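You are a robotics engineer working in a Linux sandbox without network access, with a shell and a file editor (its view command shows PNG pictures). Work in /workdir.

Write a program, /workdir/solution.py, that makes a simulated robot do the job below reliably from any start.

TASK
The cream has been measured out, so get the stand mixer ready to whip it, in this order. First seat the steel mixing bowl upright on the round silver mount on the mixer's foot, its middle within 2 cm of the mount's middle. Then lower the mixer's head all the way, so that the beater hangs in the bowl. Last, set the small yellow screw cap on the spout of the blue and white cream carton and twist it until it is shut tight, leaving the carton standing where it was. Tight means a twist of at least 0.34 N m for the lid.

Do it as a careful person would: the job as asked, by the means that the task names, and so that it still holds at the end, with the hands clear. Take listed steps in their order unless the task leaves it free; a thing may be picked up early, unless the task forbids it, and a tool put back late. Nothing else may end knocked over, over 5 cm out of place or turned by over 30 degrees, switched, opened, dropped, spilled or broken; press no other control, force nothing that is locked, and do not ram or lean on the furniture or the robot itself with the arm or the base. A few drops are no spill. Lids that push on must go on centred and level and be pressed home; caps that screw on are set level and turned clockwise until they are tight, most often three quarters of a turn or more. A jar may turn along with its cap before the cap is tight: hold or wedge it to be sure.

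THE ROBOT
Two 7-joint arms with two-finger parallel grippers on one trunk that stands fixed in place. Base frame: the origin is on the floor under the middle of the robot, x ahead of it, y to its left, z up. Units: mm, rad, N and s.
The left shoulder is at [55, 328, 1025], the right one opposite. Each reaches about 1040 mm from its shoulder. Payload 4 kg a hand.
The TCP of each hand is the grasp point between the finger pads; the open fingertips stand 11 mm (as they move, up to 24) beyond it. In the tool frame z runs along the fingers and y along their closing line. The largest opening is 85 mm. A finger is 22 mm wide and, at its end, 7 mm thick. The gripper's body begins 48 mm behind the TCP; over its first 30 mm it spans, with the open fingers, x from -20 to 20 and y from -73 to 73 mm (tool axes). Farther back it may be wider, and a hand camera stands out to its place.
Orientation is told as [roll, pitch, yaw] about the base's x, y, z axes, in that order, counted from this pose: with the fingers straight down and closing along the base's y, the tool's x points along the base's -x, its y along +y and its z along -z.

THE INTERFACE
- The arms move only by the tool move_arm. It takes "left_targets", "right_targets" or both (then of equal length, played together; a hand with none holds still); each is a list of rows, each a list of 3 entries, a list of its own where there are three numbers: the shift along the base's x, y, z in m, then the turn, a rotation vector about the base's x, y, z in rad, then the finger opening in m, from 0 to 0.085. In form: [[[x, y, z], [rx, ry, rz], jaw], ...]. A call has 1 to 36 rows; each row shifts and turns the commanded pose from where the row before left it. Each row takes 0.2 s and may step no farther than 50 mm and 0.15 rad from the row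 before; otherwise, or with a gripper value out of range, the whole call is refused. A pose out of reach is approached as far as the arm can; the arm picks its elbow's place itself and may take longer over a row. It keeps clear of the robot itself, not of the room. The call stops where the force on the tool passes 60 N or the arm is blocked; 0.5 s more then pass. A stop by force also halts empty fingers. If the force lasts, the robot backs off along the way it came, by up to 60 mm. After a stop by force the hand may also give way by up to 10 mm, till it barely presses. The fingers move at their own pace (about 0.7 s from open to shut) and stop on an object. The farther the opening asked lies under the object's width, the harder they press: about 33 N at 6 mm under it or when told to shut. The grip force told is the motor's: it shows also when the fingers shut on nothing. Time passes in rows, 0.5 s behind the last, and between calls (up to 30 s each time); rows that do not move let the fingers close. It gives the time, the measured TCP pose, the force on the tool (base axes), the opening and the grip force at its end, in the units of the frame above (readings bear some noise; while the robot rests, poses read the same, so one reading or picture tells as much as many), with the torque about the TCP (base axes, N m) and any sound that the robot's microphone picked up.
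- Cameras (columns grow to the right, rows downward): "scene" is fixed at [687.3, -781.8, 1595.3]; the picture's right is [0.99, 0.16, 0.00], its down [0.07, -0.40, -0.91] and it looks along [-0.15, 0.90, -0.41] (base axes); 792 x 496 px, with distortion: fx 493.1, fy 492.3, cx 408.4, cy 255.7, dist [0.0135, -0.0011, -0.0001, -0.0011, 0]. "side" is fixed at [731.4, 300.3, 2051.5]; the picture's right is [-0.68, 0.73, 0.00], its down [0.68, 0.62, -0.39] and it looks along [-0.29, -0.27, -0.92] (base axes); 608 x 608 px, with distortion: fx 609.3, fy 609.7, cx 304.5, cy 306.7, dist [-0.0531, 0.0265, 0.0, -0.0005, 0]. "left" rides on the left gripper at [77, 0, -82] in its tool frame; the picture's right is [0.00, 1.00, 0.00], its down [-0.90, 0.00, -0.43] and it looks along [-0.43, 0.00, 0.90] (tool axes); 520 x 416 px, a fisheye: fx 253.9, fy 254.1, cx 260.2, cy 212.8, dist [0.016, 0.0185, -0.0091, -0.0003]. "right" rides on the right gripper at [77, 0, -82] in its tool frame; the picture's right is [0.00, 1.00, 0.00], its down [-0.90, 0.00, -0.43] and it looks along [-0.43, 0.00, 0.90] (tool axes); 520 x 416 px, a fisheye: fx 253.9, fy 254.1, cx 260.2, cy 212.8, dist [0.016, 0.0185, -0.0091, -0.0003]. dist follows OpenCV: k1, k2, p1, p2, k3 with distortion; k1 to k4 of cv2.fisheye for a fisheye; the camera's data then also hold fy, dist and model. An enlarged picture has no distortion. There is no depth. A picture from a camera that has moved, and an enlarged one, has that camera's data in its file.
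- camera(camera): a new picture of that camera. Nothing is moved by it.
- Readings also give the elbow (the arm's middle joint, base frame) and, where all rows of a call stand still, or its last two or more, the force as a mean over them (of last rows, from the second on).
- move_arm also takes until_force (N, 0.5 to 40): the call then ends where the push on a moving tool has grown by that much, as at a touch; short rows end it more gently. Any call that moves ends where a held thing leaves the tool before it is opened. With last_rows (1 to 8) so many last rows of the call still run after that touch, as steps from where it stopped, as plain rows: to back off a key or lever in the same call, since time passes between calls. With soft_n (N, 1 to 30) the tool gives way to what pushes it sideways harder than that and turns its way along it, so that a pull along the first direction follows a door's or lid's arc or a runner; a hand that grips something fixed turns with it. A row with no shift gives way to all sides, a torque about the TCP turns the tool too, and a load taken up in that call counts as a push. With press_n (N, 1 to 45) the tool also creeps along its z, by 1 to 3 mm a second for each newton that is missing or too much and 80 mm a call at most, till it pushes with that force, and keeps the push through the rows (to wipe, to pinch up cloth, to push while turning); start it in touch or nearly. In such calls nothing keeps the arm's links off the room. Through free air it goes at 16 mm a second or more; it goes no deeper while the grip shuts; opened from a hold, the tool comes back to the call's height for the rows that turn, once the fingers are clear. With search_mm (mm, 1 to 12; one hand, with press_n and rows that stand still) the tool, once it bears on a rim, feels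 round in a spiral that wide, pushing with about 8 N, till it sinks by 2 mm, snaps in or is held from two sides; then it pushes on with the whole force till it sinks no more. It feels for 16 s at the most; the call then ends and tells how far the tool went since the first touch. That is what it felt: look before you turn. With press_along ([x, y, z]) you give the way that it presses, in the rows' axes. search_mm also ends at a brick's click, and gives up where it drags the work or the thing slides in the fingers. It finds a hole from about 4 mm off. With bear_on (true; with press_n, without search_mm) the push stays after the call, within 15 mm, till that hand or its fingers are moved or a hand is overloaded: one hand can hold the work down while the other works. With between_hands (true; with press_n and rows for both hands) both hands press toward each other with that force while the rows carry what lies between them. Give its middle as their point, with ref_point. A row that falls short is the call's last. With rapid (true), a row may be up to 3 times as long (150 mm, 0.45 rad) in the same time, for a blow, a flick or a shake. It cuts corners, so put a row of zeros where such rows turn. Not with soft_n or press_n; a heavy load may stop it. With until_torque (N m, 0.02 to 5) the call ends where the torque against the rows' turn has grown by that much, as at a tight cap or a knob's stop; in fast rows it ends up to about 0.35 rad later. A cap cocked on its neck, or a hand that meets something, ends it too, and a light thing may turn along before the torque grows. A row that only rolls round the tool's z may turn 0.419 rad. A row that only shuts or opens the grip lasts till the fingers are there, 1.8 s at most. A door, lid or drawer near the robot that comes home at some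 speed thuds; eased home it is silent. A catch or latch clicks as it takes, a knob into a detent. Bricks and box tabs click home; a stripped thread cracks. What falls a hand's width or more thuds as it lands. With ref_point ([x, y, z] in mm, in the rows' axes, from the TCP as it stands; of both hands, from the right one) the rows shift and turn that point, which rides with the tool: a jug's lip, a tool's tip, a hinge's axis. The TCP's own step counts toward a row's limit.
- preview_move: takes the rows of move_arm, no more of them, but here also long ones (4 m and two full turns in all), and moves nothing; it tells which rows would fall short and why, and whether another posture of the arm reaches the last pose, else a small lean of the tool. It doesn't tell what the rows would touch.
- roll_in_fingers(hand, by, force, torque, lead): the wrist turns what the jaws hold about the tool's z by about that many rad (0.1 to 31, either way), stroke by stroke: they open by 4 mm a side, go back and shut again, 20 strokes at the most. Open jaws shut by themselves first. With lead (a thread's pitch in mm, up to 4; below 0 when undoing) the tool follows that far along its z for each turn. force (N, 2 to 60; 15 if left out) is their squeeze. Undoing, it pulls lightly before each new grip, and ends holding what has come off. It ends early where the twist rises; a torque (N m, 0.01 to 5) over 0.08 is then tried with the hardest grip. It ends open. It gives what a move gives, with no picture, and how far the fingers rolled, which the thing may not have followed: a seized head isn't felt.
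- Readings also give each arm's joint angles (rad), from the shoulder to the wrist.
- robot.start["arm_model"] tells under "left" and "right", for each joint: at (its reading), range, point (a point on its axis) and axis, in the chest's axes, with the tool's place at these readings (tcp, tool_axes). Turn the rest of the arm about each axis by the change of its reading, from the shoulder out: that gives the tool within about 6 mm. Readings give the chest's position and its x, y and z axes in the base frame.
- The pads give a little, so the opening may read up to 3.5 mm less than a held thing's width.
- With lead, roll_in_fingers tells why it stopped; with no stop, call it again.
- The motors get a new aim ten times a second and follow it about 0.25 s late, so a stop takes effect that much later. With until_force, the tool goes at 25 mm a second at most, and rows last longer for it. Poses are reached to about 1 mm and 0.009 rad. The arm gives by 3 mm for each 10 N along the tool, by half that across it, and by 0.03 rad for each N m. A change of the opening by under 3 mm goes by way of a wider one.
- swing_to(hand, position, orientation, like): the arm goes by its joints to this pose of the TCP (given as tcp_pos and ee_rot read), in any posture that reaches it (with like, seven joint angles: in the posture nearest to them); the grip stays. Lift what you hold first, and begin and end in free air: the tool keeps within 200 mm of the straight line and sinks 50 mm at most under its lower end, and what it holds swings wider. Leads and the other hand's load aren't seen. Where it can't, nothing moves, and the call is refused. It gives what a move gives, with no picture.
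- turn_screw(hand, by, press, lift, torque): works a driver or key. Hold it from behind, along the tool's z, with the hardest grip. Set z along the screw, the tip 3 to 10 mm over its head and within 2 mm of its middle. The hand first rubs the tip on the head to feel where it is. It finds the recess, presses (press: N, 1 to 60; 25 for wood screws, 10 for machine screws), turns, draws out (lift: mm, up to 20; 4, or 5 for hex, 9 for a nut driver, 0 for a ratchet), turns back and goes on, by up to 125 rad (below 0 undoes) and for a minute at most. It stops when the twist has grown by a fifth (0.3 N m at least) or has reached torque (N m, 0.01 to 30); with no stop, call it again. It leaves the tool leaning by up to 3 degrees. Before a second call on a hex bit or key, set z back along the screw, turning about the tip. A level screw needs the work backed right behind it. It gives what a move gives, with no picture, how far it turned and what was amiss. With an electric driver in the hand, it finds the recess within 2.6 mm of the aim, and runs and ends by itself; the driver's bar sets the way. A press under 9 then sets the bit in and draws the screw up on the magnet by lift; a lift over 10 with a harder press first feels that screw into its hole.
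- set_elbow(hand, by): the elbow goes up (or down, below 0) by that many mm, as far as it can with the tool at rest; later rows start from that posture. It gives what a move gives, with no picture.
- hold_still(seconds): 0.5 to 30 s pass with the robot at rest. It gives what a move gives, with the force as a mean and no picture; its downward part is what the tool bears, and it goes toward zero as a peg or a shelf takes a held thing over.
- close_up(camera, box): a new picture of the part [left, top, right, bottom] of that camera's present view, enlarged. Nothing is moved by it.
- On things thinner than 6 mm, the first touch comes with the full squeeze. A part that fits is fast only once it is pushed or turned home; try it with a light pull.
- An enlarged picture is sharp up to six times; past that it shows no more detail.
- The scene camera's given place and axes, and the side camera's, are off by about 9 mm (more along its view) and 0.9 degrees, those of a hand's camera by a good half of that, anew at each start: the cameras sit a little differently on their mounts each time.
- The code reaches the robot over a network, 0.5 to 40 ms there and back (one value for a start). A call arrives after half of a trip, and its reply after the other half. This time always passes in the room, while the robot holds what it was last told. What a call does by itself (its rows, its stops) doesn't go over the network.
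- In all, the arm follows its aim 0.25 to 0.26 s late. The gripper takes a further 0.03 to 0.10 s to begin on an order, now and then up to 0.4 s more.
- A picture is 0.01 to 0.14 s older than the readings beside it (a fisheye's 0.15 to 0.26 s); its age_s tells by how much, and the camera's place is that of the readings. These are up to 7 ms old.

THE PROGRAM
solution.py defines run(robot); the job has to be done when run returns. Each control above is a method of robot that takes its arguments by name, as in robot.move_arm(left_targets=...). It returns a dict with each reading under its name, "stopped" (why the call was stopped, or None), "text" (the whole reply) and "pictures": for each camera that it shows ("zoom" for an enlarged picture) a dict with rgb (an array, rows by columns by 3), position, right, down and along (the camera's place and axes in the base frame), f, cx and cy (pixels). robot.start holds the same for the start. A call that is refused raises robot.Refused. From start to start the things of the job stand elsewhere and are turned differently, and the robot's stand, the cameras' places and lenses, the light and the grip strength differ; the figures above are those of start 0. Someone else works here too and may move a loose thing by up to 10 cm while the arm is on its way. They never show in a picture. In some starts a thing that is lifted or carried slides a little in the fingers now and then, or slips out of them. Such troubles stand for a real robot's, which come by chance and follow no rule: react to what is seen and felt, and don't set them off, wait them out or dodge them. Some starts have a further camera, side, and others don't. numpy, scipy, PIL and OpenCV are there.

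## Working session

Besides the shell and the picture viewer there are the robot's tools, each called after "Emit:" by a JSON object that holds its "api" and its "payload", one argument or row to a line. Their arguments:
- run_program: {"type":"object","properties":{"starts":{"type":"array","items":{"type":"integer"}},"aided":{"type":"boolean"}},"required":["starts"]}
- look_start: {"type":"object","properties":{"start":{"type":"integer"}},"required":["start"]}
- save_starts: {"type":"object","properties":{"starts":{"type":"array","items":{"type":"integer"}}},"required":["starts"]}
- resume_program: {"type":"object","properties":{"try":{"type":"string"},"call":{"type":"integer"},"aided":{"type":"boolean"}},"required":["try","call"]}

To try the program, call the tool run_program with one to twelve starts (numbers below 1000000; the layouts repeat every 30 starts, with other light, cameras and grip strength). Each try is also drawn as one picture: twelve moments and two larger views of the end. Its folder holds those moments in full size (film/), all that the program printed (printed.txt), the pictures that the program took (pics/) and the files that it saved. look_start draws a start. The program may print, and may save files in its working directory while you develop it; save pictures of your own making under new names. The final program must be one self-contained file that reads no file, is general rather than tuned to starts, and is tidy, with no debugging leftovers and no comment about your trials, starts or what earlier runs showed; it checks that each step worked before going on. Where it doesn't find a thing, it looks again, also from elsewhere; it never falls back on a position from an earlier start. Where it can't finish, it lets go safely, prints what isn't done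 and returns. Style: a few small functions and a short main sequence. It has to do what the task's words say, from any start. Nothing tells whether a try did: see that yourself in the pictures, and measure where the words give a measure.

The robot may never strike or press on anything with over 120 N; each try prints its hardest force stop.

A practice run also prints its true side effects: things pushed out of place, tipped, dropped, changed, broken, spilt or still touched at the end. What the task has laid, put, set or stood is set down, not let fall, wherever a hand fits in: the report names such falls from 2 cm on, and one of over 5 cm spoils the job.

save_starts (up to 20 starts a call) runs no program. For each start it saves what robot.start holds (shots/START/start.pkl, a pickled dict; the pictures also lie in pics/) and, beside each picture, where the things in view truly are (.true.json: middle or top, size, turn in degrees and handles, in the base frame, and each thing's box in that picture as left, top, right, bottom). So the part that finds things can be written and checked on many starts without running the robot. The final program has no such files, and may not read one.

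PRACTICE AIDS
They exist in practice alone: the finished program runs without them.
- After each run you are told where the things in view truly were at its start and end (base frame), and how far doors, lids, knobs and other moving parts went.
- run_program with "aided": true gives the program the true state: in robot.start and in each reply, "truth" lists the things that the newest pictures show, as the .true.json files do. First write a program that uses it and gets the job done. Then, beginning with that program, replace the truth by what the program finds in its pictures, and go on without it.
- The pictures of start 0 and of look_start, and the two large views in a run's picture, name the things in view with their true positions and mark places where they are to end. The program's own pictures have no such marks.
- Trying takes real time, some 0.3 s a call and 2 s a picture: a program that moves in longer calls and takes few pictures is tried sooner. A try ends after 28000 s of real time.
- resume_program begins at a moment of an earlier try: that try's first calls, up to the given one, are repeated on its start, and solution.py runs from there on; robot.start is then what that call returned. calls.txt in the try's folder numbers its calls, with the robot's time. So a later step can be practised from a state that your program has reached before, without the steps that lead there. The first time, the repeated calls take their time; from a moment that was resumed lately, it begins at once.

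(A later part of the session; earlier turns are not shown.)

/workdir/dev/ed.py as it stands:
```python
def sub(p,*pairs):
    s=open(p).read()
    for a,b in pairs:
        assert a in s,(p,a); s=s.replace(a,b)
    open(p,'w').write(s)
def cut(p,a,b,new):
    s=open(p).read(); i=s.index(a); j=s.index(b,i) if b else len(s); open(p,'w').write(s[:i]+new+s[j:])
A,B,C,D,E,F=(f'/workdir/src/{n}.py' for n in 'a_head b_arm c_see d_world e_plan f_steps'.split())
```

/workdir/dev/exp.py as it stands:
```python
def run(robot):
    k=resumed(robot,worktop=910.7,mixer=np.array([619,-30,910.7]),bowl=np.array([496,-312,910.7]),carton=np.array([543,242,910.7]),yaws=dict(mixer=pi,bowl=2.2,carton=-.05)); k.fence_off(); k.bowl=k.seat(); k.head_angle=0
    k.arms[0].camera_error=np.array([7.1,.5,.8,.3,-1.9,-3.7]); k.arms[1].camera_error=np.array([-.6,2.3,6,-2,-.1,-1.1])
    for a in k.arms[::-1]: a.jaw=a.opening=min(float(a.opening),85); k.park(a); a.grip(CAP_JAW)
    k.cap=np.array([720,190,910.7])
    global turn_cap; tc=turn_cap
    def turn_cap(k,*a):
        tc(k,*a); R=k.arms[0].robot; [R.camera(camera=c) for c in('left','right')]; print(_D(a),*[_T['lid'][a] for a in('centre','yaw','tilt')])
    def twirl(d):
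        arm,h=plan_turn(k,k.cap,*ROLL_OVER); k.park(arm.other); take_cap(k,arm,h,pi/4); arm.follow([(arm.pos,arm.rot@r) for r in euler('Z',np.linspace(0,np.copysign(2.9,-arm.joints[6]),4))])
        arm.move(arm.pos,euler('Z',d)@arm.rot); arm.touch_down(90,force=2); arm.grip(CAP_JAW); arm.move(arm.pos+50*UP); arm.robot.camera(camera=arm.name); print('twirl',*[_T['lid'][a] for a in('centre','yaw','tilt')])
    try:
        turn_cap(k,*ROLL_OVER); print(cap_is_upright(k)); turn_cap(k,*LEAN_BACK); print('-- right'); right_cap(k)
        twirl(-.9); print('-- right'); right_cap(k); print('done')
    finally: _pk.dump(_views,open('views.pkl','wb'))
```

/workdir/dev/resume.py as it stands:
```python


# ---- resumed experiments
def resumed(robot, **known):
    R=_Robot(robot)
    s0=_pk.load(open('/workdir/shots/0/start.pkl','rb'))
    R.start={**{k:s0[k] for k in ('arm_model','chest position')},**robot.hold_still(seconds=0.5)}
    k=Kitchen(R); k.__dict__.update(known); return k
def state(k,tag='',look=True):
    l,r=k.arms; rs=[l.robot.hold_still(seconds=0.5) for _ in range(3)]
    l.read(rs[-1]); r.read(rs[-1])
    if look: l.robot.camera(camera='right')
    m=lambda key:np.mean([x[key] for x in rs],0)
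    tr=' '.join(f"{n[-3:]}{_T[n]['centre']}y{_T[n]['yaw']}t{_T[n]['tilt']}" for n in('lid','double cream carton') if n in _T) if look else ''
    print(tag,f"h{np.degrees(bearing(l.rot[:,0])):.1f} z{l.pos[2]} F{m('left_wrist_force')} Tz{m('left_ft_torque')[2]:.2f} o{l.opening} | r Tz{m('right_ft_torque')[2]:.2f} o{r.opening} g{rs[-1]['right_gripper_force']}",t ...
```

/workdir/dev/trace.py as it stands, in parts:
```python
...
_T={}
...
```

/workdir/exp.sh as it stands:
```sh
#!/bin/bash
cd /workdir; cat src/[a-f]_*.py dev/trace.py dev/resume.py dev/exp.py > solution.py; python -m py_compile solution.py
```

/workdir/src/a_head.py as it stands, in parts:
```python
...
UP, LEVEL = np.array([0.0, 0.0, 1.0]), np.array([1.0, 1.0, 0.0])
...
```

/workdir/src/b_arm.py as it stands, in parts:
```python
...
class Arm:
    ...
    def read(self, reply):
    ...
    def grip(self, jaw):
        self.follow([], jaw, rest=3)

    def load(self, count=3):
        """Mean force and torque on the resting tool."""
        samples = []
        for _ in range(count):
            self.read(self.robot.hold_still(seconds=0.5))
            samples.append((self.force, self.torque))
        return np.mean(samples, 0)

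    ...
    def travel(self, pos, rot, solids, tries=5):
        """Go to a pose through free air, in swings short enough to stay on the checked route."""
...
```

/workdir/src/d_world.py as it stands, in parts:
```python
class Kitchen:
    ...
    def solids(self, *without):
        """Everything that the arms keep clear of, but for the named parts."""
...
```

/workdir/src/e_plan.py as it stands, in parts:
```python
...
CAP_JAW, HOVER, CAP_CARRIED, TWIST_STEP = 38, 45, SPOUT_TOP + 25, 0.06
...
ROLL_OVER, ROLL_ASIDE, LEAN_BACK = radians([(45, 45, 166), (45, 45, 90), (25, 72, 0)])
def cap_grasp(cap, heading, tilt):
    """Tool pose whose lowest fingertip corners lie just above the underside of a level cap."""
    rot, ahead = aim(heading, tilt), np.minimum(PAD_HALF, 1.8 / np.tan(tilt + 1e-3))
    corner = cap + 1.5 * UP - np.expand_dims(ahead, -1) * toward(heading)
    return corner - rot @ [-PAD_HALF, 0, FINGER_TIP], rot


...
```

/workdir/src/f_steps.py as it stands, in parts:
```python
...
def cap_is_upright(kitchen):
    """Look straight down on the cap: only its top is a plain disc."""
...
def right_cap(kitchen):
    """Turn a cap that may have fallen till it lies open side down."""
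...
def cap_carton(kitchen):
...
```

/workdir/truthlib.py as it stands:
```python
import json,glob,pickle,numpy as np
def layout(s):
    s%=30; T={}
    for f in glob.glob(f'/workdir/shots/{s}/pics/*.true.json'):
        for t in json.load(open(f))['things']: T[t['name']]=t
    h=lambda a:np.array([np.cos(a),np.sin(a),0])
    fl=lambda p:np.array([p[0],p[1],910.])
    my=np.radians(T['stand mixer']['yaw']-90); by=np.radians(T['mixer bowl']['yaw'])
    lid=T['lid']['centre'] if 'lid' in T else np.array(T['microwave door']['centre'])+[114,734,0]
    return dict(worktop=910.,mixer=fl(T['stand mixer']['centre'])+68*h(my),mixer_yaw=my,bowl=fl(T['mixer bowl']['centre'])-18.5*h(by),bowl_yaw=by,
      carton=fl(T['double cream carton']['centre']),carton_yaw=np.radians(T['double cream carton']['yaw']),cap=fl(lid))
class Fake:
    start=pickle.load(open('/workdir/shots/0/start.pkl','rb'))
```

Emit:
{"api": "resume_program", "payload": {
  "try": "022_start140",
  "call": 169,
  "aided": true
}}

```text
start 140: the program crashed; ended at 576 s after 134 calls; force stops 0; side effects: cream carton/cap is still touched; picture: runs/030_start140/film.png
truly, at the start (base frame, mm): mixer bowl middle [498.0, -294.0, 985.0], turned 90.0 degrees; stand mixer middle [688.0, -30.0, 1022.0], turned -90.0 degrees; stand mixer head middle [784.0, -30.0, 1272.0], turned to 50.0 degrees (shut 0.0, open 50.0); double cream carton middle [543.0, 242.0, 976.0], turned 177.0 degrees; microwave door middle [606.0, -544.0, 1061.0], turned to 0.0 degrees (shut 0.0, open 100.0); stand mixer beater middle [614.0, -30.0, 1234.0], turned to 0.0 degrees (shut 0.0, open 180.0); lid middle [720.0, 190.0, 915.0], turned 90.0 degrees
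truly, at the end (base frame, mm): mixer bowl middle [607.0, -19.0, 1026.0], turned 125.0 degrees; stand mixer middle [688.0, -30.0, 1022.0], turned -90.0 degrees; stand mixer head middle [699.0, -30.0, 1196.0], turned to -0.0 degrees (shut 0.0, open 50.0); double cream carton middle [543.0, 242.0, 976.0], turned 177.0 degrees; lid middle [731.0, 177.0, 915.0], turned 93.0 degrees; stand mixer cord middle [965.0, 114.0, 941.0]; stand mixer beater middle [618.0, -30.0, 1041.0], turned to 0.0 degrees (shut 0.0, open 180.0); stand mixer plug middle [1033.0, 160.0, 1080.0], turned -90.0 degrees; stand mixer speed dial middle [773.0, -103.0, 1198.0], turned to 0.0 degrees (shut 0.0, open 120.0); microwave door middle [606.0, -544.0, 1061.0], turned to 0.0 degrees (shut 0.0, open 100.0)
truly, parts that move: stand mixer head turns from 0 (shut) to 50 (open) degrees: 50 at the start, -0 to 50 on the way, -0 at the end; microwave door turns from 0 (shut) to 100 (open) degrees: 0 at the start, 0 to 0 on the way, 0 at the end; stand mixer beater turns from 0 (shut) to 180 (open) degrees: 0 at the start, 0 to 0 on the way, 0 at the end; stand mixer speed dial turns from 0 (shut) to 120 (open) degrees: 0 at the start, 0 to 0 on the way, 0 at the end; tap lever turns from 0 (shut) to 40 (open) degrees: -0 at the start, -0 to -0 on the way, -0 at the end; tap spout turns from 0 (shut) to 60 (open) degrees: 0 at the start, 0 to 0 on the way, 0 at the end
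[ 45.  45. 166.] [716.0, 204.0, 915.0] 155.0 180
False
[25. 72.  0.] [727.0, 187.0, 915.0] 153.0 180
-- right
[ 45.  45. 166.] [731.0, 178.0, 924.0] 21.0 90
[25. 72.  0.] [731.0, 183.0, 915.0] 103.0 0
Traceback (most recent call last):
  File "solution.py", line 1192, in run
    twirl(-.9); print('-- right'); right_cap(k); print('done')
    ~~~~~^^^^^
  File "solution.py", line 1188, in twirl
    arm,h=plan_turn(k,k.cap,*ROLL_OVER); k.park(arm.other); take_cap(k,arm,h,pi/4); arm.follow([(arm.pos,arm.rot@r) for r in euler('Z',np.linspace(0,np.copysign(2.9,-arm.joints[6]),4))])
                                                            ~~~~~~~~^^^^^^^^^^^^^^
  File "solution.py", line 903, in take_cap
    arm.travel(*cap_grasp(kitchen.cap + HOVER * UP, heading, tilt), kitchen.solids("worktop"))
    ~~~~~~~~~~^^^^^^^^^^^^^^^^^^^^^^^^^^^^^^^^^^^^^^^^^^^^^^^^^^^^^^^^^^^^^^^^^^^^^^^^^^^^^^^^
  File "solution.py", line 275, in travel
    self.swing(joints)
    ~~~~~~~~~~^^^^^^^^
  File "solution.py", line 255, in swing
    if self.read(self.robot.swing_to(hand=self.name, position=list(pos), orientation=list(turn),
       ~~~~~~~~~^^^^^^^^^^^^^^^^^^^^^^^^^^^^^^^^^^^^^^^^^^^^^^^^^^^^^^^^^^^^^^^^^^^^^^^^^^^^^^^^
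  File "solution.py", line 136, in read
    raise Failed(f"something has slipped out of the {self.name} hand")
<run_path>.Failed: something has slipped out of the left hand
```

```bash
cd /workdir && cut -c1-210 runs/030_start140/trace.txt | grep -v "photograph\|zoom/" | tail -75
```

```text
   see cap l 0.90 [727.2 186.4 910.7] 0 err[ 0.2 -0.6] true z915.0 yaw153.0 tilt180
   see cap l 0.42 [727.2 186.4 910.7] 0 err[ 0.2 -0.6] true z915.0 yaw153.0 tilt180
   is_plain False
   see cap l 0.91 [727.2 186.4 910.7] 0 err[ 0.2 -0.6] true z915.0 yaw153.0 tilt180
   see cap l 0.42 [727.2 186.4 910.7] 0 err[ 0.2 -0.6] true z915.0 yaw153.0 tilt180
   best get at the fallen cap ease 22
   plan_turn left -60.0 [ 45.  45. 166.]
#73 462.5 l turn_cap/turn_cap/take_cap [ 706.5  204.7 1095.2] F[-0.5  0.1  0.3] T[0.01, -0.01, -0.03] o38.1 g0.0
#74 465.0 l turn_cap/turn_cap/take_cap [ 725.9  239.6 1061.8] F[ 0.  -0.1  0.6] T[-0.01, -0.01, -0.02] o38.1 g0.0 [0.127, 0.49, 0.023, 1.321, -0.082, 0.757, 0.12]
#75 467.3 l turn_cap/turn_cap/take_cap [ 753.4  260.  1052. ] F[-0.3 -0.7 -1.1] T[0.04, 0.02, -0.02] o38.1 g0.1 [-0.014, 0.588, 0.035, 1.203, -0.424, 0.864, 0.663]
#76 469.4 l turn_cap/turn_cap/take_cap [ 734.1  225.7 1006.2] F[ 0.  -0.3  0.2] T[-0.04, 0.02, 0.0] o38.1 g0.1 [-0.073, 0.649, -0.009, 1.272, -0.653, 0.895, 1.148]
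#77 471.5 l turn_cap/turn_cap/take_cap [721.5 195.7 980.9] F[-0.8  0.7 -0.9] T[0.0, 0.01, 0.01] o38.1 g0.0 [-0.093, 0.71, 0.019, 1.337, -0.932, 0.955, 1.662]
   see cap l 0.89 [727.2 186.4 910.7] 0 err[ 0.2 -0.6] true z915.0 yaw153.0 tilt180
   see cap l 0.56 [726.8 186.8 910.7] 0 err[-0.2 -0.2] true z915.0 yaw153.0 tilt180
#80 474.6 l turn_cap/turn_cap/take_cap [721.7 195.2 952.6] F[1.6 0.3 0.9] T[0.03, 0.0, 0.0] o38.1 g0.1
   see cap l 0.71 [726.8 186.8 910.7] 0 err[-0.2 -0.2] true z915.0 yaw153.0 tilt180
   see cap l 0.43 [727.2 186.4 910.7] 0 err[ 0.2 -0.6] true z915.0 yaw153.0 tilt180
#83 476.8 l turn_cap/turn_cap/take_cap [722.1 195.2 949.6] F[ 1.  -0.5  0.3] T[-0.05, 0.0, 0.01] o38.1 g0.1
#84 479.7 l turn_cap/turn_cap/take_cap [722.6 196.1 933.8] F[0.4 1.2 1.4] T[0.0, -0.03, 0.0] o38.1 g0.2 stopped in row 12 (left hand): the force on the tool changed by as much as was asked; the commanded pose n
#85 480.8 l turn_cap/turn_cap/take_cap [721.6 195.2 936.7] F[ 0.7  0.8 -0.1] T[0.0, 0.02, 0.0] o38.1 g0.0
#86 482.4 l turn_cap/turn_cap/take_cap [721.6 195.2 936.7] F[-0.1 -0.8  1. ] T[0.0, 0.03, -0.01] o26.8 g35.9
#87 485.1 l turn_cap/turn_cap/take_cap [722.1 195.4 980.6] F[-0.3  0.  -0.2] T[0.0, 0.02, -0.01] o26.8 g35.6
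#88 492.8 l turn_cap/turn_cap [721.8 194.1 981.3] F[ 0.8 -0.5  0.2] T[-0.03, -0.04, 0.0] o26.8 g35.3
#89 495.7 l turn_cap/turn_cap [722.1 194.9 981.3] F[-0.6  0.6 -0.4] T[-0.01, 0.02, 0.01] o26.8 g36.3
#90 501.1 l turn_cap/turn_cap/touch_down [722.4 194.6 937.7] F[0.4 0.  1.5] T[-0.01, 0.01, 0.01] o26.8 g35.8 stopped in row 24 (left hand): the force on the tool changed by as much as was asked; the commanded p
#91 502.6 l turn_cap/turn_cap/move [721.7 194.2 939.7] F[-0.2  0.4 -0.1] T[0.02, -0.02, 0.02] o36.1 g0.2
#92 506.8 l turn_cap/turn_cap/glide [ 706.3  222.1 1015.4] F[-0.5 -0.1  0.2] T[0.02, 0.0, 0.0] o36.1 g0.1
   best get at the fallen cap ease 70
   plan_turn left 0.0 [40. 40.  0.]
#95 508.1 l cap_is_upright/grip [ 706.3  222.1 1015.1] F[0.5 0.  0.3] T[0.03, -0.01, 0.02] o38.1 g0.0
#96 510.9 l cap_is_upright/travel/swing [ 797.9  174.  1046.4] F[-0.1  0.4  0.1] T[0.01, -0.01, 0.01] o38.1 g0.0 [0.195, 0.639, 0.126, 1.208, -0.469, 0.637, -1.037]
#97 513.8 l cap_is_upright/travel/swing [ 718.8  186.  1095.6] F[0.1 0.2 0. ] T[0.02, 0.01, -0.02] o38.1 g0.0 [0.311, 0.431, 0.014, 1.381, 0.304, 0.675, -0.478]
   see cap l 0.31 [729.2 180.4 910.7] 0 err[-1.8  2.4] true z924.0 yaw21.0 tilt90
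   see cap l 0.11 [730.4 178.  910.7] 0 err[-0.6  0. ] true z924.0 yaw21.0 tilt90
   is_plain False
   see cap l 0.29 [730.4 180.  910.7] 0 err[-0.6  2. ] true z924.0 yaw21.0 tilt90
   see cap l 0.11 [730.4 178.  910.7] 0 err[-0.6  0. ] true z924.0 yaw21.0 tilt90
   best get at the fallen cap ease 21
   plan_turn left -50.0 [25. 72.  0.]
#102 517.1 l turn_cap/turn_cap/take_cap [ 718.9  185.9 1095.2] F[ 0.7  0.  -0.3] T[-0.03, -0.03, -0.02] o38.1 g0.0
#103 519.9 l turn_cap/turn_cap/take_cap [ 723.4  195.  1025. ] F[ 0.6 -0.8 -0.5] T[-0.03, 0.0, -0.01] o38.1 g0.0 [0.195, 0.581, 0.009, 1.234, -0.028, 0.855, 0.225]
#104 522.7 l turn_cap/turn_cap/take_cap [728.4 180.4 982.5] F[ 0.5 -0.2 -0.1] T[0.01, -0.01, -0.01] o38.1 g0.0 [0.072, 0.733, -0.021, 1.077, -0.337, 1.042, 0.913]
   see cap l 0.43 [728.4 182.  910.7] 0 err[-2.6  4. ] true z924.0 yaw21.0 tilt90
   see cap l 0.12 [731.6 177.2 910.7] 0 err[ 0.6 -0.8] true z924.0 yaw21.0 tilt90
#107 525.8 l turn_cap/turn_cap/take_cap [728.3 179.5 952.7] F[-0.7 -0.3  0.9] T[0.02, -0.01, -0.02] o38.1 g0.0
   see cap l 0.61 [727.6 181.2 910.7] 0 err[-3.4  3.2] true z924.0 yaw21.0 tilt90
   see cap l 0.22 [727.6 182.8 910.7] 0 err[-3.4  4.8] true z924.0 yaw21.0 tilt90
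#110 528.0 l turn_cap/turn_cap/take_cap [725.3 185.4 951.4] F[-0.8 -0.4  0.5] T[-0.02, -0.02, 0.01] o38.1 g0.1
#111 531.0 l turn_cap/turn_cap/take_cap [726.  187.  935.2] F[0.1 0.1 0.7] T[0.0, 0.05, -0.02] o38.1 g0.7 stopped in row 12 (left hand): the force on the tool changed by as much as was asked; the commanded pose
#112 532.1 l turn_cap/turn_cap/take_cap [724.8 184.7 938.1] F[-0.7 -0.4 -0.3] T[-0.04, 0.0, -0.01] o38.1 g0.0
#113 533.6 l turn_cap/turn_cap/take_cap [724.8 184.7 938.1] F[-0.6  0.2 -0.8] T[0.02, 0.02, 0.0] o28.8 g36.2
#114 536.4 l turn_cap/turn_cap/take_cap [726.  186.2 982.8] F[0.5 0.7 0.2] T[-0.02, 0.01, 0.01] o28.8 g35.4
#115 540.5 l turn_cap/turn_cap [726.  185.8 982.3] F[ 0.  -0.7 -0.3] T[0.02, -0.02, 0.02] o28.8 g35.7
#116 546.2 l turn_cap/turn_cap/touch_down [724.8 185.9 934.2] F[0.4 0.4 0.4] T[0.03, 0.02, 0.03] o28.8 g35.8 stopped in row 26 (left hand): the force on the tool changed by as much as was asked; the commanded p
#117 547.8 l turn_cap/turn_cap/move [725.1 186.  936.4] F[-0.4  0.2 -0.6] T[0.04, 0.03, 0.0] o38.5 g0.0
#118 551.6 l turn_cap/turn_cap/glide [699.2 219.3 996.2] F[-0.7 -0.1  0.3] T[-0.03, -0.02, 0.01] o38.5 g0.1
   best get at the fallen cap ease 67
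   plan_turn left 0.0 [40. 40.  0.]
#121 552.9 l cap_is_upright/grip [699.2 219.2 996. ] F[-0.5  0.5  0. ] T[0.0, 0.02, -0.02] o38.5 g0.0
#122 556.2 l cap_is_upright/travel/glide [750.2 248.2 996.6] F[-0.8 -0.6 -0.5] T[0.0, -0.02, -0.02] o38.5 g0.0
#123 558.5 l cap_is_upright/travel/swing [ 734.8  219.2 1002.5] F[ 0.  -0.5 -0.5] T[0.0, 0.01, 0.0] o38.5 g0.1 [-0.59, 0.785, -0.726, 1.557, -0.829, 0.457, 1.642]
#124 560.5 l cap_is_upright/travel/swing [ 716.6  215.8 1066.4] F[ 0.1  0.8 -0.2] T[0.02, 0.01, 0.06] o38.5 g0.1 [-0.412, 0.51, -0.525, 1.592, -0.679, 0.435, 1.176]
#125 562.6 l cap_is_upright/travel/swing [ 696.8  275.5 1025.5] F[ 0.2  0.1 -0.1] T[-0.04, 0.03, 0.0] o38.5 g0.0 [-0.339, 0.482, -0.36, 1.585, -0.414, 0.527, 0.686]
#126 564.9 l cap_is_upright/travel/swing [ 667.1  354.7 1005.9] F[-0.1 -0.1  0.2] T[0.0, 0.02, 0.01] o38.5 g0.1 [-0.25, 0.433, -0.178, 1.593, -0.141, 0.613, 0.182]
#127 567.5 l cap_is_upright/travel/swing [ 719.7  182.9 1095.1] F[-0.1 -0.3 -0.5] T[-0.01, -0.05, 0.0] o38.5 g0.1 [0.312, 0.438, 0.009, 1.368, 0.305, 0.686, -0.482]
   see cap l 0.39 [733.6 180.8 910.7] 0 err[ 2.6 -2.2] true z915.0 yaw103.0 tilt0
   see cap l 0.10 [733.2 180.8 910.7] 0 err[ 2.2 -2.2] true z915.0 yaw103.0 tilt0
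   is_plain True
   best get at the fallen cap ease 28
   plan_turn left -60.0 [ 45.  45. 166.]
#130 569.9 l take_cap/grip [ 719.6  183.3 1095. ] F[0.  0.2 0.4] T[-0.03, 0.04, 0.0] o38.5 g0.1
#131 572.0 l take_cap/travel/swing [724.6 179.5 987.2] F[0.1 0.1 0.1] T[-0.01, 0.0, -0.02] o38.5 g0.2 [0.19, 0.6, -0.021, 1.344, -0.044, 0.686, -0.037]
#132 574.0 l take_cap/travel/swing [737.7 176.5 930.5] F[-2.1  1.5 28.7] T[-0.49, 0.21, -0.08] o43.3 g5.6 [0.047, 0.74, -0.073, 1.288, -0.389, 0.723, 0.415]
#133 575.6 l take_cap/travel/swing [734.9 177.9 933.7] F[-1.5  0.5  2.7] T[0.01, -0.09, 0.06] o40.9 g0.1 stopped (left hand): the held thing left the tool; the commanded pose is now the measured one [0.021, 0.7
!! FAILED something has slipped out of the left hand
```

View /workdir/runs/030_start140/film.png

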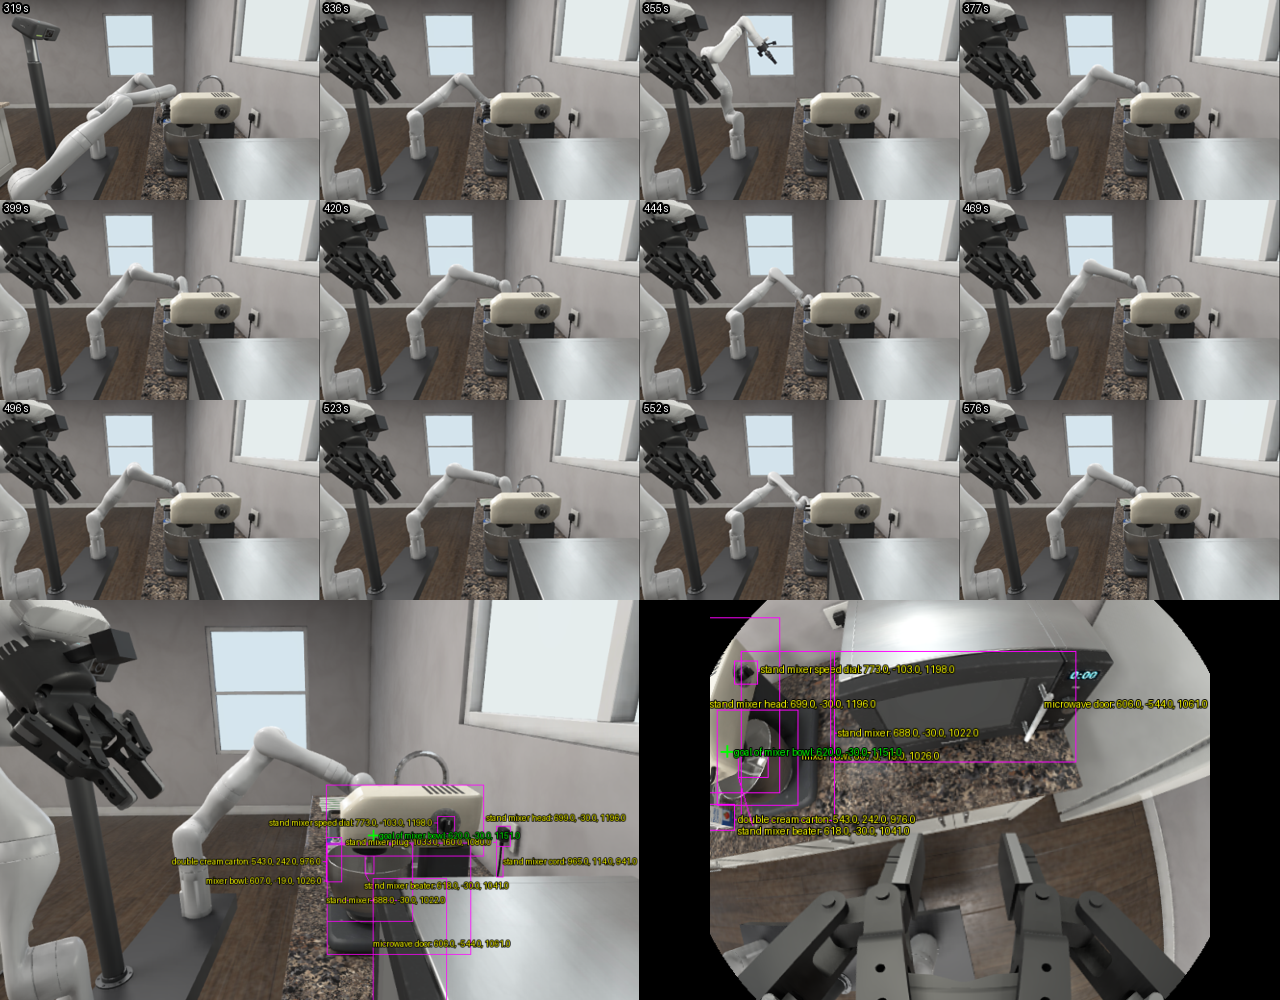

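```bash
cd /workdir && cat > /tmp/p.py <<'E'
import pickle,cv2,numpy as np
vs=pickle.load(open('runs/030_start140/views.pkl','rb'))
ims=[v for v in vs if 'upright' in v[2]]
print([(v[0],v[2]) for v in ims])
o=np.hstack([cv2.resize(v[3],(300,300)) for v in ims])
cv2.imwrite('my/up.png',o[...,::-1])
E
python /tmp/p.py
```

```text
[(70, 'cap_is_upright/zoom/photograph'), (99, 'cap_is_upright/zoom/photograph'), (129, 'cap_is_upright/zoom/photograph')]
```

View /workdir/my/up.png

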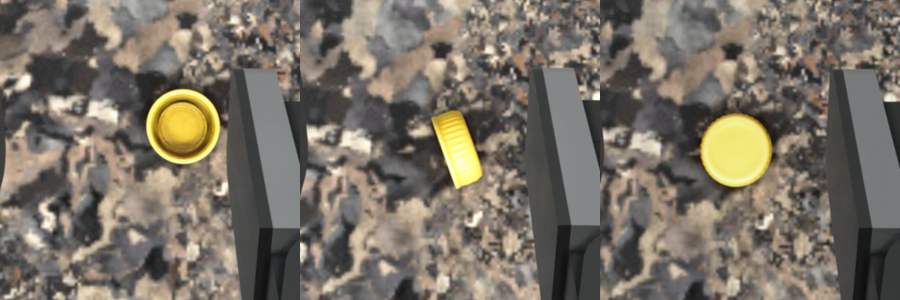

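```bash
cd /workdir && python - <<'E'
exec(open('dev/ed.py').read())
sub(F,('''arm.travel(*cap_grasp(kitchen.cap + HOVER * UP, heading, tilt), kitchen.solids("worktop"))''','''arm.travel(*cap_grasp(kitchen.cap + HOVER * UP, heading, tilt), kitchen.solids())'''))
sub('dev/exp.py',("        turn_cap(k,*ROLL_OVER); print(cap_is_upright(k)); turn_cap(k,*LEAN_BACK); print('-- right'); right_cap(k)\n",""))
E
./exp.sh; cat dry.sh
```

```text
cd /workdir; export OMP_NUM_THREADS=1 OPENBLAS_NUM_THREADS=1; (python dry.py $1 $(seq 0 14) > my/d1.txt & python dry.py $1 $(seq 15 29) > my/d2.txt; wait); cat my/d1.txt my/d2.txt | tr -s ' '
```

Emit:
{"api": "resume_program", "payload": {
  "try": "022_start140",
  "call": 169,
  "aided": true
}}

```text
start 140: the program ran to its end; ended at 467 s after 73 calls; force stops 0; side effects: none; picture: runs/031_start140/film.png
truly, at the start (base frame, mm): mixer bowl middle [498.0, -294.0, 985.0], turned 90.0 degrees; stand mixer middle [688.0, -30.0, 1022.0], turned -90.0 degrees; stand mixer head middle [784.0, -30.0, 1272.0], turned to 50.0 degrees (shut 0.0, open 50.0); double cream carton middle [543.0, 242.0, 976.0], turned 177.0 degrees; microwave door middle [606.0, -544.0, 1061.0], turned to 0.0 degrees (shut 0.0, open 100.0); stand mixer beater middle [614.0, -30.0, 1234.0], turned to 0.0 degrees (shut 0.0, open 180.0); lid middle [720.0, 190.0, 915.0], turned 90.0 degrees
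truly, at the end (base frame, mm): mixer bowl middle [607.0, -19.0, 1026.0], turned 125.0 degrees; stand mixer middle [688.0, -30.0, 1022.0], turned -90.0 degrees; stand mixer head middle [699.0, -30.0, 1196.0], turned to -0.0 degrees (shut 0.0, open 50.0); double cream carton middle [543.0, 242.0, 976.0], turned 177.0 degrees; lid middle [718.0, 174.0, 915.0], turned 90.0 degrees; stand mixer beater middle [618.0, -30.0, 1041.0], turned to 0.0 degrees (shut 0.0, open 180.0); stand mixer speed dial middle [773.0, -103.0, 1198.0], turned to 0.0 degrees (shut 0.0, open 120.0); stand mixer cord middle [965.0, 114.0, 941.0]; stand mixer plug middle [1033.0, 160.0, 1080.0], turned -90.0 degrees; microwave door middle [606.0, -544.0, 1061.0], turned to 0.0 degrees (shut 0.0, open 100.0)
truly, parts that move: stand mixer head turns from 0 (shut) to 50 (open) degrees: 50 at the start, -0 to 50 on the way, -0 at the end; microwave door turns from 0 (shut) to 100 (open) degrees: 0 at the start, 0 to 0 on the way, 0 at the end; stand mixer beater turns from 0 (shut) to 180 (open) degrees: 0 at the start, 0 to 0 on the way, 0 at the end; stand mixer speed dial turns from 0 (shut) to 120 (open) degrees: 0 at the start, 0 to 0 on the way, 0 at the end; tap lever turns from 0 (shut) to 40 (open) degrees: -0 at the start, -0 to -0 on the way, -0 at the end; tap spout turns from 0 (shut) to 60 (open) degrees: 0 at the start, 0 to 0 on the way, 0 at the end
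twirl [712.0, 178.0, 924.0] 153.0 90
-- right
[ 45.  45. 166.] [718.0, 174.0, 915.0] 90.0 0
done
```

```bash
cd /workdir && cp dev/exp.py dev/exp_right.py && python - <<'E'
s=open('dev/exp.py').read()
s=s[:s.index('    global turn_cap')]+'''    global set_cap; sc=set_cap
    def set_cap(k,arm,held,heading,tilt):
        try: sc(k,arm,held,heading,tilt+radians(DELTA))
        finally: arm.robot.camera(camera=arm.name); print('set',*[_T['lid'][a] for a in('centre','yaw','tilt')])
        arm.grip(CAP_JAW); arm.robot.camera(camera=arm.name); print('let',*[_T['lid'][a] for a in('centre','yaw','tilt')])
    try:
        cap_carton(k); R=k.arms[0].robot; [R.camera(camera=c) for c in('left','right')]; print(*[_T['lid'][a] for a in('centre','yaw','tilt')])
    except Failed as e: print(e)
    finally: _pk.dump(_views,open('views.pkl','wb'))
DELTA=12
'''
open('dev/exp.py','w').write(s)
E
./exp.sh
```

```text
(no output)
```

Emit:
{"api": "resume_program", "payload": {
  "try": "022_start140",
  "call": 169,
  "aided": true
}}

```text
start 140: the program ran to its end; ended at 443 s after 58 calls; force stops 0; side effects: cream carton/cap is still touched; picture: runs/032_start140/film.png
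truly, at the start (base frame, mm): mixer bowl middle [498.0, -294.0, 985.0], turned 90.0 degrees; stand mixer middle [688.0, -30.0, 1022.0], turned -90.0 degrees; stand mixer head middle [784.0, -30.0, 1272.0], turned to 50.0 degrees (shut 0.0, open 50.0); double cream carton middle [543.0, 242.0, 976.0], turned 177.0 degrees; microwave door middle [606.0, -544.0, 1061.0], turned to 0.0 degrees (shut 0.0, open 100.0); stand mixer beater middle [614.0, -30.0, 1234.0], turned to 0.0 degrees (shut 0.0, open 180.0); lid middle [720.0, 190.0, 915.0], turned 90.0 degrees
truly, at the end (base frame, mm): mixer bowl middle [606.0, -19.0, 1026.0], turned 125.0 degrees; stand mixer middle [688.0, -30.0, 1022.0], turned -90.0 degrees; stand mixer head middle [699.0, -30.0, 1196.0], turned to -0.0 degrees (shut 0.0, open 50.0); double cream carton middle [543.0, 242.0, 976.0], turned 177.0 degrees; lid middle [720.0, 191.0, 916.0], turned 90.0 degrees; stand mixer cord middle [964.0, 114.0, 941.0]; stand mixer beater middle [618.0, -31.0, 1041.0], turned to 0.0 degrees (shut 0.0, open 180.0); stand mixer plug middle [1033.0, 160.0, 1080.0], turned -90.0 degrees; stand mixer speed dial middle [773.0, -103.0, 1198.0], turned to 0.0 degrees (shut 0.0, open 120.0)
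truly, parts that move: stand mixer head turns from 0 (shut) to 50 (open) degrees: 50 at the start, -0 to 50 on the way, -0 at the end; microwave door turns from 0 (shut) to 100 (open) degrees: 0 at the start, 0 to 0 on the way, 0 at the end; stand mixer beater turns from 0 (shut) to 180 (open) degrees: 0 at the start, 0 to 0 on the way, 0 at the end; stand mixer speed dial turns from 0 (shut) to 120 (open) degrees: 0 at the start, 0 to 0 on the way, 0 at the end; tap lever turns from 0 (shut) to 40 (open) degrees: -0 at the start, -0 to -0 on the way, -0 at the end; tap spout turns from 0 (shut) to 60 (open) degrees: 0 at the start, 0 to 0 on the way, 0 at the end
something is in the right hand's way
```

```bash
cd /workdir && cut -c1-230 runs/032_start140/trace.txt | tail -52; grep plan_cap runs/022_start140/trace.txt; grep "see carton" runs/022_start140/trace.txt
```

```text
#9 343.5 l travel/swing [ 679.1  476.9 1125.3] F[-0.1 -0.6  0.5] T[0.03, 0.01, 0.04] o85.6 g0.1 [-0.705, 0.667, 0.038, 1.492, 1.637, -1.388, -0.281]
#10 345.7 l travel/swing [ 676.3  722.4 1254.4] F[-0.4 -0.2  0. ] T[0.02, -0.02, -0.01] o85.6 g0.1 [-0.833, 0.496, 0.082, 1.515, 1.208, -0.934, -0.134]
#11 347.9 l travel/swing [ 505.3  916.4 1343.3] F[-0.2  0.  -0.4] T[0.0, 0.02, 0.04] o85.6 g0.1 [-0.969, 0.323, 0.108, 1.545, 0.773, -0.469, 0.021]
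#12 350.4 l travel/swing [ 399.7  919.7 1330.8] F[-0.4 -0.4  0.8] T[0.0, -0.01, 0.0] o85.6 g0.1 [-0.965, 0.161, 0.065, 1.52, 0.407, 0.147, 0.195]
#13 352.9 l travel/swing [ 355.2  797.6 1273.2] F[ 1.1 -0.9  1. ] T[-0.01, -0.01, -0.01] o85.6 g0.0 [-0.99, 0.002, -0.012, 1.492, 0.08, 0.766, 0.325]
#14 355.0 l travel/swing [ 340.4  670.4 1320.8] F[-0.2  0.2 -0.6] T[-0.01, -0.02, 0.01] o85.6 g0.0 [-0.96, -0.119, 0.047, 1.323, -0.188, 1.253, 0.482]
#15 357.1 l travel/swing [ 317.8  497.1 1378.7] F[-0.3  0.8  0.6] T[-0.05, 0.04, -0.02] o85.6 g0.1 [-1.035, -0.239, 0.014, 1.157, -0.478, 1.74, 0.651]
#16 358.8 l  [ 318.   496.8 1378.5] F[-0.5 -0.6 -0.6] T[0.01, -0.01, 0.03] o38.4 g0.0
   see carton l 0.86 [543.  242.  910.7] 0 err[0. 0.] true z976.0 yaw177.0 tilt0
   see carton l 0.44 [542.2 241.6 910.7] -3 err[-0.8 -0.4] true z976.0 yaw177.0 tilt0
   see cap l 0.50 [714.  192.  910.7] 0 err[-6.  2.] true z915.0 yaw90.0 tilt0
   see cap l 0.24 [713.2 193.6 910.7] 0 err[-6.8  3.6] true z915.0 yaw90.0 tilt0
   best screw on the cap ease 12
   plan_cap right 20.0 twist [30. 80. 60.] hold [-90.  82.] 60.0
#21 364.3 r grip [ 318.3 -497.  1378.5] F[ 0.1 -0.4 -0.8] T[0.0, -0.02, 0.01] o38.0 g0.1
#22 365.8 l grip [ 318.   496.9 1378.5] F[-0.3  0.2 -0.7] T[0.0, 0.01, -0.01] o85.6 g0.1
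#23 368.9 l travel/swing [ 355.4  757.5 1288.6] F[-0.4  0.4  0. ] T[0.02, 0.0, 0.02] o85.6 g0.1 [-0.948, 0.08, -0.147, 1.218, 0.291, 1.216, 0.487]
#24 370.9 l travel/swing [ 438.7  819.9 1337.3] F[-0.8  0.   0.9] T[0.02, 0.02, -0.01] o85.6 g0.1 [-0.853, 0.124, -0.136, 1.311, 0.576, 0.761, 0.253]
#25 373.0 l travel/swing [ 560.7  790.3 1378.8] F[-0.1 -0.4 -0.3] T[-0.04, 0.02, 0.02] o85.6 g0.0 [-0.73, 0.162, -0.098, 1.403, 0.843, 0.311, 0.021]
#26 375.1 l travel/swing [ 673.3  747.9 1309.4] F[ 0.1 -0.5 -0.4] T[0.01, 0.01, -0.01] o85.6 g0.0 [-0.67, 0.318, -0.012, 1.478, 1.065, -0.162, -0.136]
#27 377.4 l travel/swing [ 735.2  632.9 1185.3] F[-0.5 -1.1  0.5] T[-0.02, 0.01, 0.02] o85.6 g0.0 [-0.613, 0.469, 0.065, 1.56, 1.319, -0.628, -0.325]
#28 379.7 l travel/swing [ 679.6  435.2 1031.5] F[ 0.5 -0.3  0.2] T[0.03, 0.01, -0.02] o85.6 g0.1 [-0.613, 0.688, 0.037, 1.585, 1.742, -1.208, -0.421]
#29 382.1 l travel/swing [482.1 323.3 982. ] F[0.8 0.  0.7] T[0.02, -0.01, 0.0] o85.6 g0.0 [-0.627, 0.916, -0.01, 1.604, 2.169, -1.785, -0.513]
#30 385.4 l travel/glide/move [542.4 321.7 981.7] F[0.6 0.3 0.1] T[0.01, -0.01, 0.03] o85.6 g0.0
#31 386.6 r fetch_cap/take_cap/grip [ 318.3 -497.  1378.5] F[ 0.3 -0.6  0.8] T[0.02, -0.02, -0.03] o38.0 g0.0
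#32 390.0 r fetch_cap/take_cap/travel [ 412.  -403.5 1391. ] F[0.5 0.  0.1] T[0.02, 0.01, 0.01] o38.0 g0.0 [-0.595, -0.176, 0.04, 1.136, -0.51, 1.62, 0.529]
#33 391.8 r fetch_cap/take_cap/travel [ 464.2 -261.  1403.1] F[0.  1.4 0.5] T[0.03, 0.01, 0.0] o38.0 g0.1 [-0.246, -0.115, 0.009, 1.122, -0.574, 1.504, 0.419]
#34 394.5 r fetch_cap/take_cap/travel [ 494.2  -62.6 1456.5] F[1.  0.  0.7] T[0.0, -0.01, -0.02] o38.0 g0.1 [0.248, 0.038, -0.012, 0.923, -0.51, 1.311, 0.216]
#35 396.6 r fetch_cap/take_cap/travel [ 394.4  171.  1514.2] F[1.  0.2 0.6] T[-0.03, -0.02, -0.03] o38.0 g0.1 [0.749, 0.195, -0.051, 0.714, -0.419, 1.119, 0.003]
#36 399.5 r fetch_cap/take_cap/travel [656.2 161.1 982.1] F[ 0.6 -0.5  0. ] T[-0.01, 0.0, 0.0] o38.0 g0.1 [0.77, 0.859, 0.0, 0.869, 0.258, 0.946, -0.522]
#37 402.8 r fetch_cap/take_cap/travel [708.1 192.1 982.9] F[ 0.1  0.2 -1.4] T[-0.05, -0.06, -0.02] o38.0 g0.0
   see cap r 0.90 [719.2 189.6 910.7] 0 err[-0.8 -0.4] true z915.0 yaw90.0 tilt0
   see cap r 0.31 [719.6 190.  910.7] 0 err[-0.4  0. ] true z915.0 yaw90.0 tilt0
#40 406.1 r fetch_cap/take_cap/glide [715.5 188.8 952.4] F[-0.1  0.   0.2] T[-0.01, -0.04, 0.02] o38.0 g0.1
   see cap r 0.89 [719.6 190.  910.7] 0 err[-0.4  0. ] true z915.0 yaw90.0 tilt0
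   see cap r 0.33 [719.6 190.  910.7] 0 err[-0.4  0. ] true z915.0 yaw90.0 tilt0
#43 408.2 r fetch_cap/take_cap/move [714.9 188.5 950.6] F[-0.3  1.1 -0.4] T[-0.01, 0.01, 0.01] o38.0 g0.1
#44 411.3 r fetch_cap/take_cap/touch_down [715.  188.3 935.1] F[-0.1 -0.6  1.7] T[0.02, 0.01, 0.0] o38.0 g0.0 stopped in row 13 (right hand): the force on the tool changed by as much as was asked; the commanded pose now lies on th
#45 412.4 r fetch_cap/take_cap/move [715.  188.2 938.3] F[ 0.2  0.1 -0.2] T[-0.02, -0.02, 0.01] o38.0 g0.1
#46 413.7 r fetch_cap/take_cap/grip [715.  188.1 938.4] F[-0.1 -0.4  0.3] T[-0.03, -0.01, 0.03] o27.3 g35.6
#47 416.4 r fetch_cap/take_cap/glide [715.8 188.  981.7] F[-0.2  0.1 -0.1] T[-0.02, 0.03, 0.02] o27.3 g36.2
#48 420.6 r fetch_cap/carry_cap/glide [ 665.5  233.  1013.7] F[ 1.7 -1.9 -2. ] T[0.24, 0.13, 0.14] o27.3 g36.0 the right forearm leant on something, up to 69 N hardest press of base, trunk or arm so far: 69 N stops so far: 1 stopp
#49 421.8 r fetch_cap/carry_cap/glide [ 653.2  241.7 1027.7] F[ 0.3 -0.5  0.1] T[0.0, 0.0, -0.01] o27.3 g35.8 right hand out of reach, approached as far as the arm can: row 3 (row 3: joint 4 at its end (1 is at the shoulder); shor
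#50 422.8 r fetch_cap/carry_cap/glide [ 642.2  244.7 1029.4] F[ 0.   0.2 -0.1] T[-0.01, -0.02, 0.0] o27.3 g35.6 right hand out of reach, approached as far as the arm can: row 2 (row 2: joint 4 at its end (1 is at the shoulder); sh
#51 423.7 r fetch_cap/carry_cap/glide [ 639.5  243.5 1027.2] F[ 0.2 -0.8  0.3] T[0.05, -0.03, 0.03] o27.3 g35.2 the right forearm leant on something, up to 51 N hardest press of base, trunk or arm so far: 69 N stops so far: 2 stop
!! FAILED something is in the right hand's way
#52 424.6 r fetch_cap/leave_carton/move [ 639.1  242.2 1035.2] F[-0.2 -0.6 -0.8] T[0.0, -0.02, 0.02] o27.3 g35.9 right hand out of reach, approached as far as the arm can: row 2 (row 2: joint 4 at its end (1 is at the shoulder); s
#53 425.8 l fetch_cap/leave_carton/grip [542.8 321.4 981.6] F[-0.3 -0.7  0.1] T[0.0, 0.0, 0.01] o85.6 g0.1 hardest press of base, trunk or arm so far: 69 N stops so far: 2
#54 426.9 l fetch_cap/leave_carton/move [541.6 322.8 981.9] F[ 0.  -0.4  0.6] T[-0.01, 0.0, 0.01] o85.6 g0.0 hardest press of base, trunk or arm so far: 69 N stops so far: 2
#55 432.1 r fetch_cap/carry_cap/glide [ 647.8  227.5 1038.5] F[-0.2 -0.5 -0.3] T[0.0, 0.0, 0.0] o27.3 g36.0 right hand out of reach, approached as far as the arm can: row 20 (row 20: joint 4 at its end (1 is at the shoulder); shor
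#56 436.8 r fetch_cap/carry_cap/glide [715.4 188.3 982.8] F[ 0.5 -0.6 -0.3] T[-0.03, 0.0, 0.01] o27.3 g36.4 hardest press of base, trunk or arm so far: 69 N stops so far: 2
#57 442.5 r fetch_cap/touch_down/move [714.8 188.8 937.7] F[-0.5 -0.2  0. ] T[0.03, 0.01, 0.0] o27.3 g35.9 hardest press of base, trunk or arm so far: 69 N stops so far: 2 stopped in row 26 (right hand): the force on the tool chan
   plan_cap right 10.0 twist [35. 80. 60.] hold [-90.  82.] 60.0
   see carton  0.82 [544.  242.  910.7] 0 
   see carton  0.49 [542.8 241.2 910.7] -3 
   see carton l 0.86 [542.8 241.2 910.7] 0 
   see carton l 0.45 [542.8 241.2 910.7] -3 
   see carton l 0.86 [542.8 241.2 910.7] 0 
   see carton l 0.43 [542.4 241.6 910.7] -3 
   see carton l 0.86 [542.4 241.6 910.7] 0 
   see carton l 0.43 [542.4 241.2 910.7] -3 
   see carton r 0.86 [542.4 241.2 910.7] 0 
   see carton r 0.39 [541.6 241.6 910.7] -2 
   see carton r 0.86 [541.6 241.6 910.7] 0 
   see carton r 0.39 [541.6 241.6 910.7] -2 
   see carton  0.00 [529.6 229.6 910.7] -40 
   see carton r 0.86 [541.6 241.6 910.7] 0 
   see carton r 0.39 [541.6 241.6 910.7] -2 
   see carton  0.00 [529.6 229.6 910.7] -40 
   see carton r 0.85 [539.6 241.6 910.7] 0 
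   see carton r 0.38 [539.2 241.2 910.7] 2 
```

```bash
cd /workdir && ls runs/032_start140 runs/032_start140/film; grep "^#4[89]\|^#5[01]" runs/032_start140/trace.txt | cut -c100-520; tail -n 13 runs/032_start140/calls.txt | cut -c1-260; cat dry.py
```

```text
runs/032_start140:
calls.txt
film
film.png
pics
printed.txt
solution.py
trace.txt
views.pkl

runs/032_start140/film:
00_319s.png
01_337s.png
02_337s.png
03_355s.png
04_355s.png
05_375s.png
06_375s.png
07_397s.png
08_397s.png
09_421s.png
10_421s.png
11_443s.png
o27.3 g36.0 the right forearm leant on something, up to 69 N hardest press of base, trunk or arm so far: 69 N stops so far: 1 stopped in row 13 (right hand): the arm was blocked (forearm on something outside); the commanded pose is now the measured one
27.3 g35.8 right hand out of reach, approached as far as the arm can: row 3 (row 3: joint 4 at its end (1 is at the shoulder); short by 1.0 mm and 0.052 rad) the right forearm leant on something, up to 33 N hardest press of base, trunk or arm so far: 69 N stops so far: 1
 o27.3 g35.6 right hand out of reach, approached as far as the arm can: row 2 (row 2: joint 4 at its end (1 is at the shoulder); short by 7.0 mm and 0.07 rad) the right forearm leant on something, up to 38 N hardest press of base, trunk or arm so far: 69 N stops so far: 1
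 o27.3 g35.2 the right forearm leant on something, up to 51 N hardest press of base, trunk or arm so far: 69 N stops so far: 2 stopped in row 2 (right hand): the arm was blocked; the commanded pose is now the measured one
215 412.4 s move_arm
216 413.7 s move_arm
217 416.4 s move_arm
218 420.6 s move_arm
219 421.8 s move_arm
220 422.8 s move_arm
221 423.7 s move_arm
222 424.6 s move_arm
223 425.8 s move_arm
224 426.9 s move_arm
225 432.1 s move_arm
226 436.8 s move_arm
227 442.5 s move_arm
import sys,time,glob
from truthlib import *
exec(''.join(open(f).read() for f in sorted(glob.glob('/workdir/src/[a-f]_*.py'))))
np.set_printoptions(precision=0,suppress=True)
log=[]; D=lambda x:np.round(np.degrees(x)).astype(int)
def put(a,pos,rot): a.pos,a.rot,a.joints=pos,rot,a.posture(pos,rot)
def follow(a,poses,jaw=None,**k):
    if jaw is not None: a.jaw=jaw; a.opening=jaw if jaw else {'pinch_bowl':6,'hold_carton':57}.get(sys._getframe(2).f_code.co_name,27)
    a.force=-7*(a.opening==6)*UP
    for p in poses:
        g0=min(a.gap(a.posture(q,p[1]),a.opening,a.other.balls(a.other.joints,a.other.opening)) for q in np.linspace(a.pos,p[0],6)) if np.allclose(a.rot,p[1],atol=.01) else 99
        if a.opening==27 and (c:=a.clearance(a.posture(*p),27,K.solids('worktop','spout','carton')))<3: log.append(f'CAP{c:.0f}')
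        if a.opening==27 and p[0][2]>1130: log.append(f'HIGH{p[0][2]:.0f}')
        if g0<5: log.append(f'gap{g0:.0f}')
        put(a,*p); g=a.gap(a.joints,a.opening,a.other.balls(a.other.joints,a.other.opening))
        if g<5: log.append(f'GAP{g:.0f}')
        if norm(a.chain(a.joints)[2]-a.pos)>1: log.append('REACH')
def swing(a,j): a.joints=j; a.pos,a.rot=a.chain(j)[2:]
Arm.follow,Arm.swing=follow,swing
Arm.load=lambda a,n=3:np.array([[0,0,-7*(a.opening==6)],[0,0,0]])
def td(a,depth,force=4):
    w=sys._getframe(1).f_code.co_name
    put(a,a.pos-{'set_bowl_down':depth-15,'lower_head':8,'take_cap':14,'set_cap':12 if depth==20 else 8.5}.get(w,5)*UP,a.rot); return True
Arm.touch_down=td
Kitchen.glance=lambda *a:True
def tighten_cap(arm,cap,tilt,heading,stroke): put(arm,*cap_grasp(cap,heading-stroke,tilt)); return .5,5
_b=best
def best(what,ease,cost,enough=20):
    i=_b(what,ease,cost,enough); log.append(f'{what[:4]}{ease[i]:.0f}'); return i
_r=Arm.route
def route(a,ends,spread,limits,solids,margin=30,postures=np.asarray):
    o=a.other.balls(a.other.joints,a.other.opening); room=lambda n:np.minimum(a.clearance(j:=postures(n),a.opening,solids),a.gap(j,a.opening,o))
    try: r=_r(a,ends,spread,limits,solids,margin,postures)
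    except Failed: log.append(f'ends{room(np.array(ends))}'); raise
    P=[ends[0],*r]; m=min(room(np.linspace(p,q,40)).min() for p,q in zip(P,P[1:]))
    if m<margin/2: log.append(f'ROUTE:{sys._getframe(2).f_code.co_name}:{m:.0f}{room(np.array(ends))}')
    return r
Arm.route=route
for nm,fm in dict(plan_bowl_release=lambda r:f'{D(r[:2])}{r[2]:+.0f}',plan_head=lambda r:f'{r[0].name[0]}{D(r[1][0])},{r[1][1]}',plan_cap=lambda r:f'{r[0].name[0]}{D(r[1])}{D(r[2:5])}h{D(r[5][:2])}{r[5][2]:.0f} a{D(wrap(4*(K.yaws["carton"]-r[5][0]))/4)}').items():
    def mk(f,fm):
        def g(*a): r=f(*a); log.append(fm(r)) if fm(r) not in log else log.pop(); return r
        return g
    globals()[nm]=mk(globals()[nm],fm)
_print=print; print=lambda *a:0
def dry(s,seed=0):
    global K; K=k=Kitchen(Fake); L=layout(s); k.__dict__.update(L); k.yaws={n:L[n+'_yaw'] for n in('mixer','bowl','carton')}; k.fence_off(); log.clear(); t=time.time()
    if seed:
        rng=np.random.default_rng(seed*100+s); n=rng.choice(['bowl','carton','cap']); p0=L[n]; ax=euler('Z',L['bowl_yaw']-pi/2)
        for _ in range(200):
            p=p0+rng.uniform(50,100)*toward(rng.uniform(0,7)); r={'bowl':100,'carton':45,'cap':20}[n]; w=(p-L['cap'])@ax+[720,240,0]
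            if distance(p+30*UP,k.solids('worktop',n,*{'bowl':['handle','unseen'],'carton':['spout'],'cap':[]}[n]))>r+10 and 400+r*.7<w[0]<980 and w[1]<335 and np.hypot(max(592-w[0],0),max(w[1]+307,0))>r and (n=='cap' or norm(p-L['cap'])>r+20): setattr(k,n,p); log.append(f'{n}{(p-p0)[:2]}'); break
    for a in k.arms: put(a,*a.lookout(*ACROSS)); a.opening=a.jaw=5
    try:
        for st in (seat_bowl,lower_head,cap_carton,let_go): st(k); log.append('|')
    except Failed as e: log.append('FAIL '+str(e))
    _print(s,*log,f'{time.time()-t:.0f}s',flush=True)
if __name__=='__main__':
    for s in (map(int,sys.argv[2:]) if sys.argv[2:] else range(30)): dry(s,int(sys.argv[1]))
```

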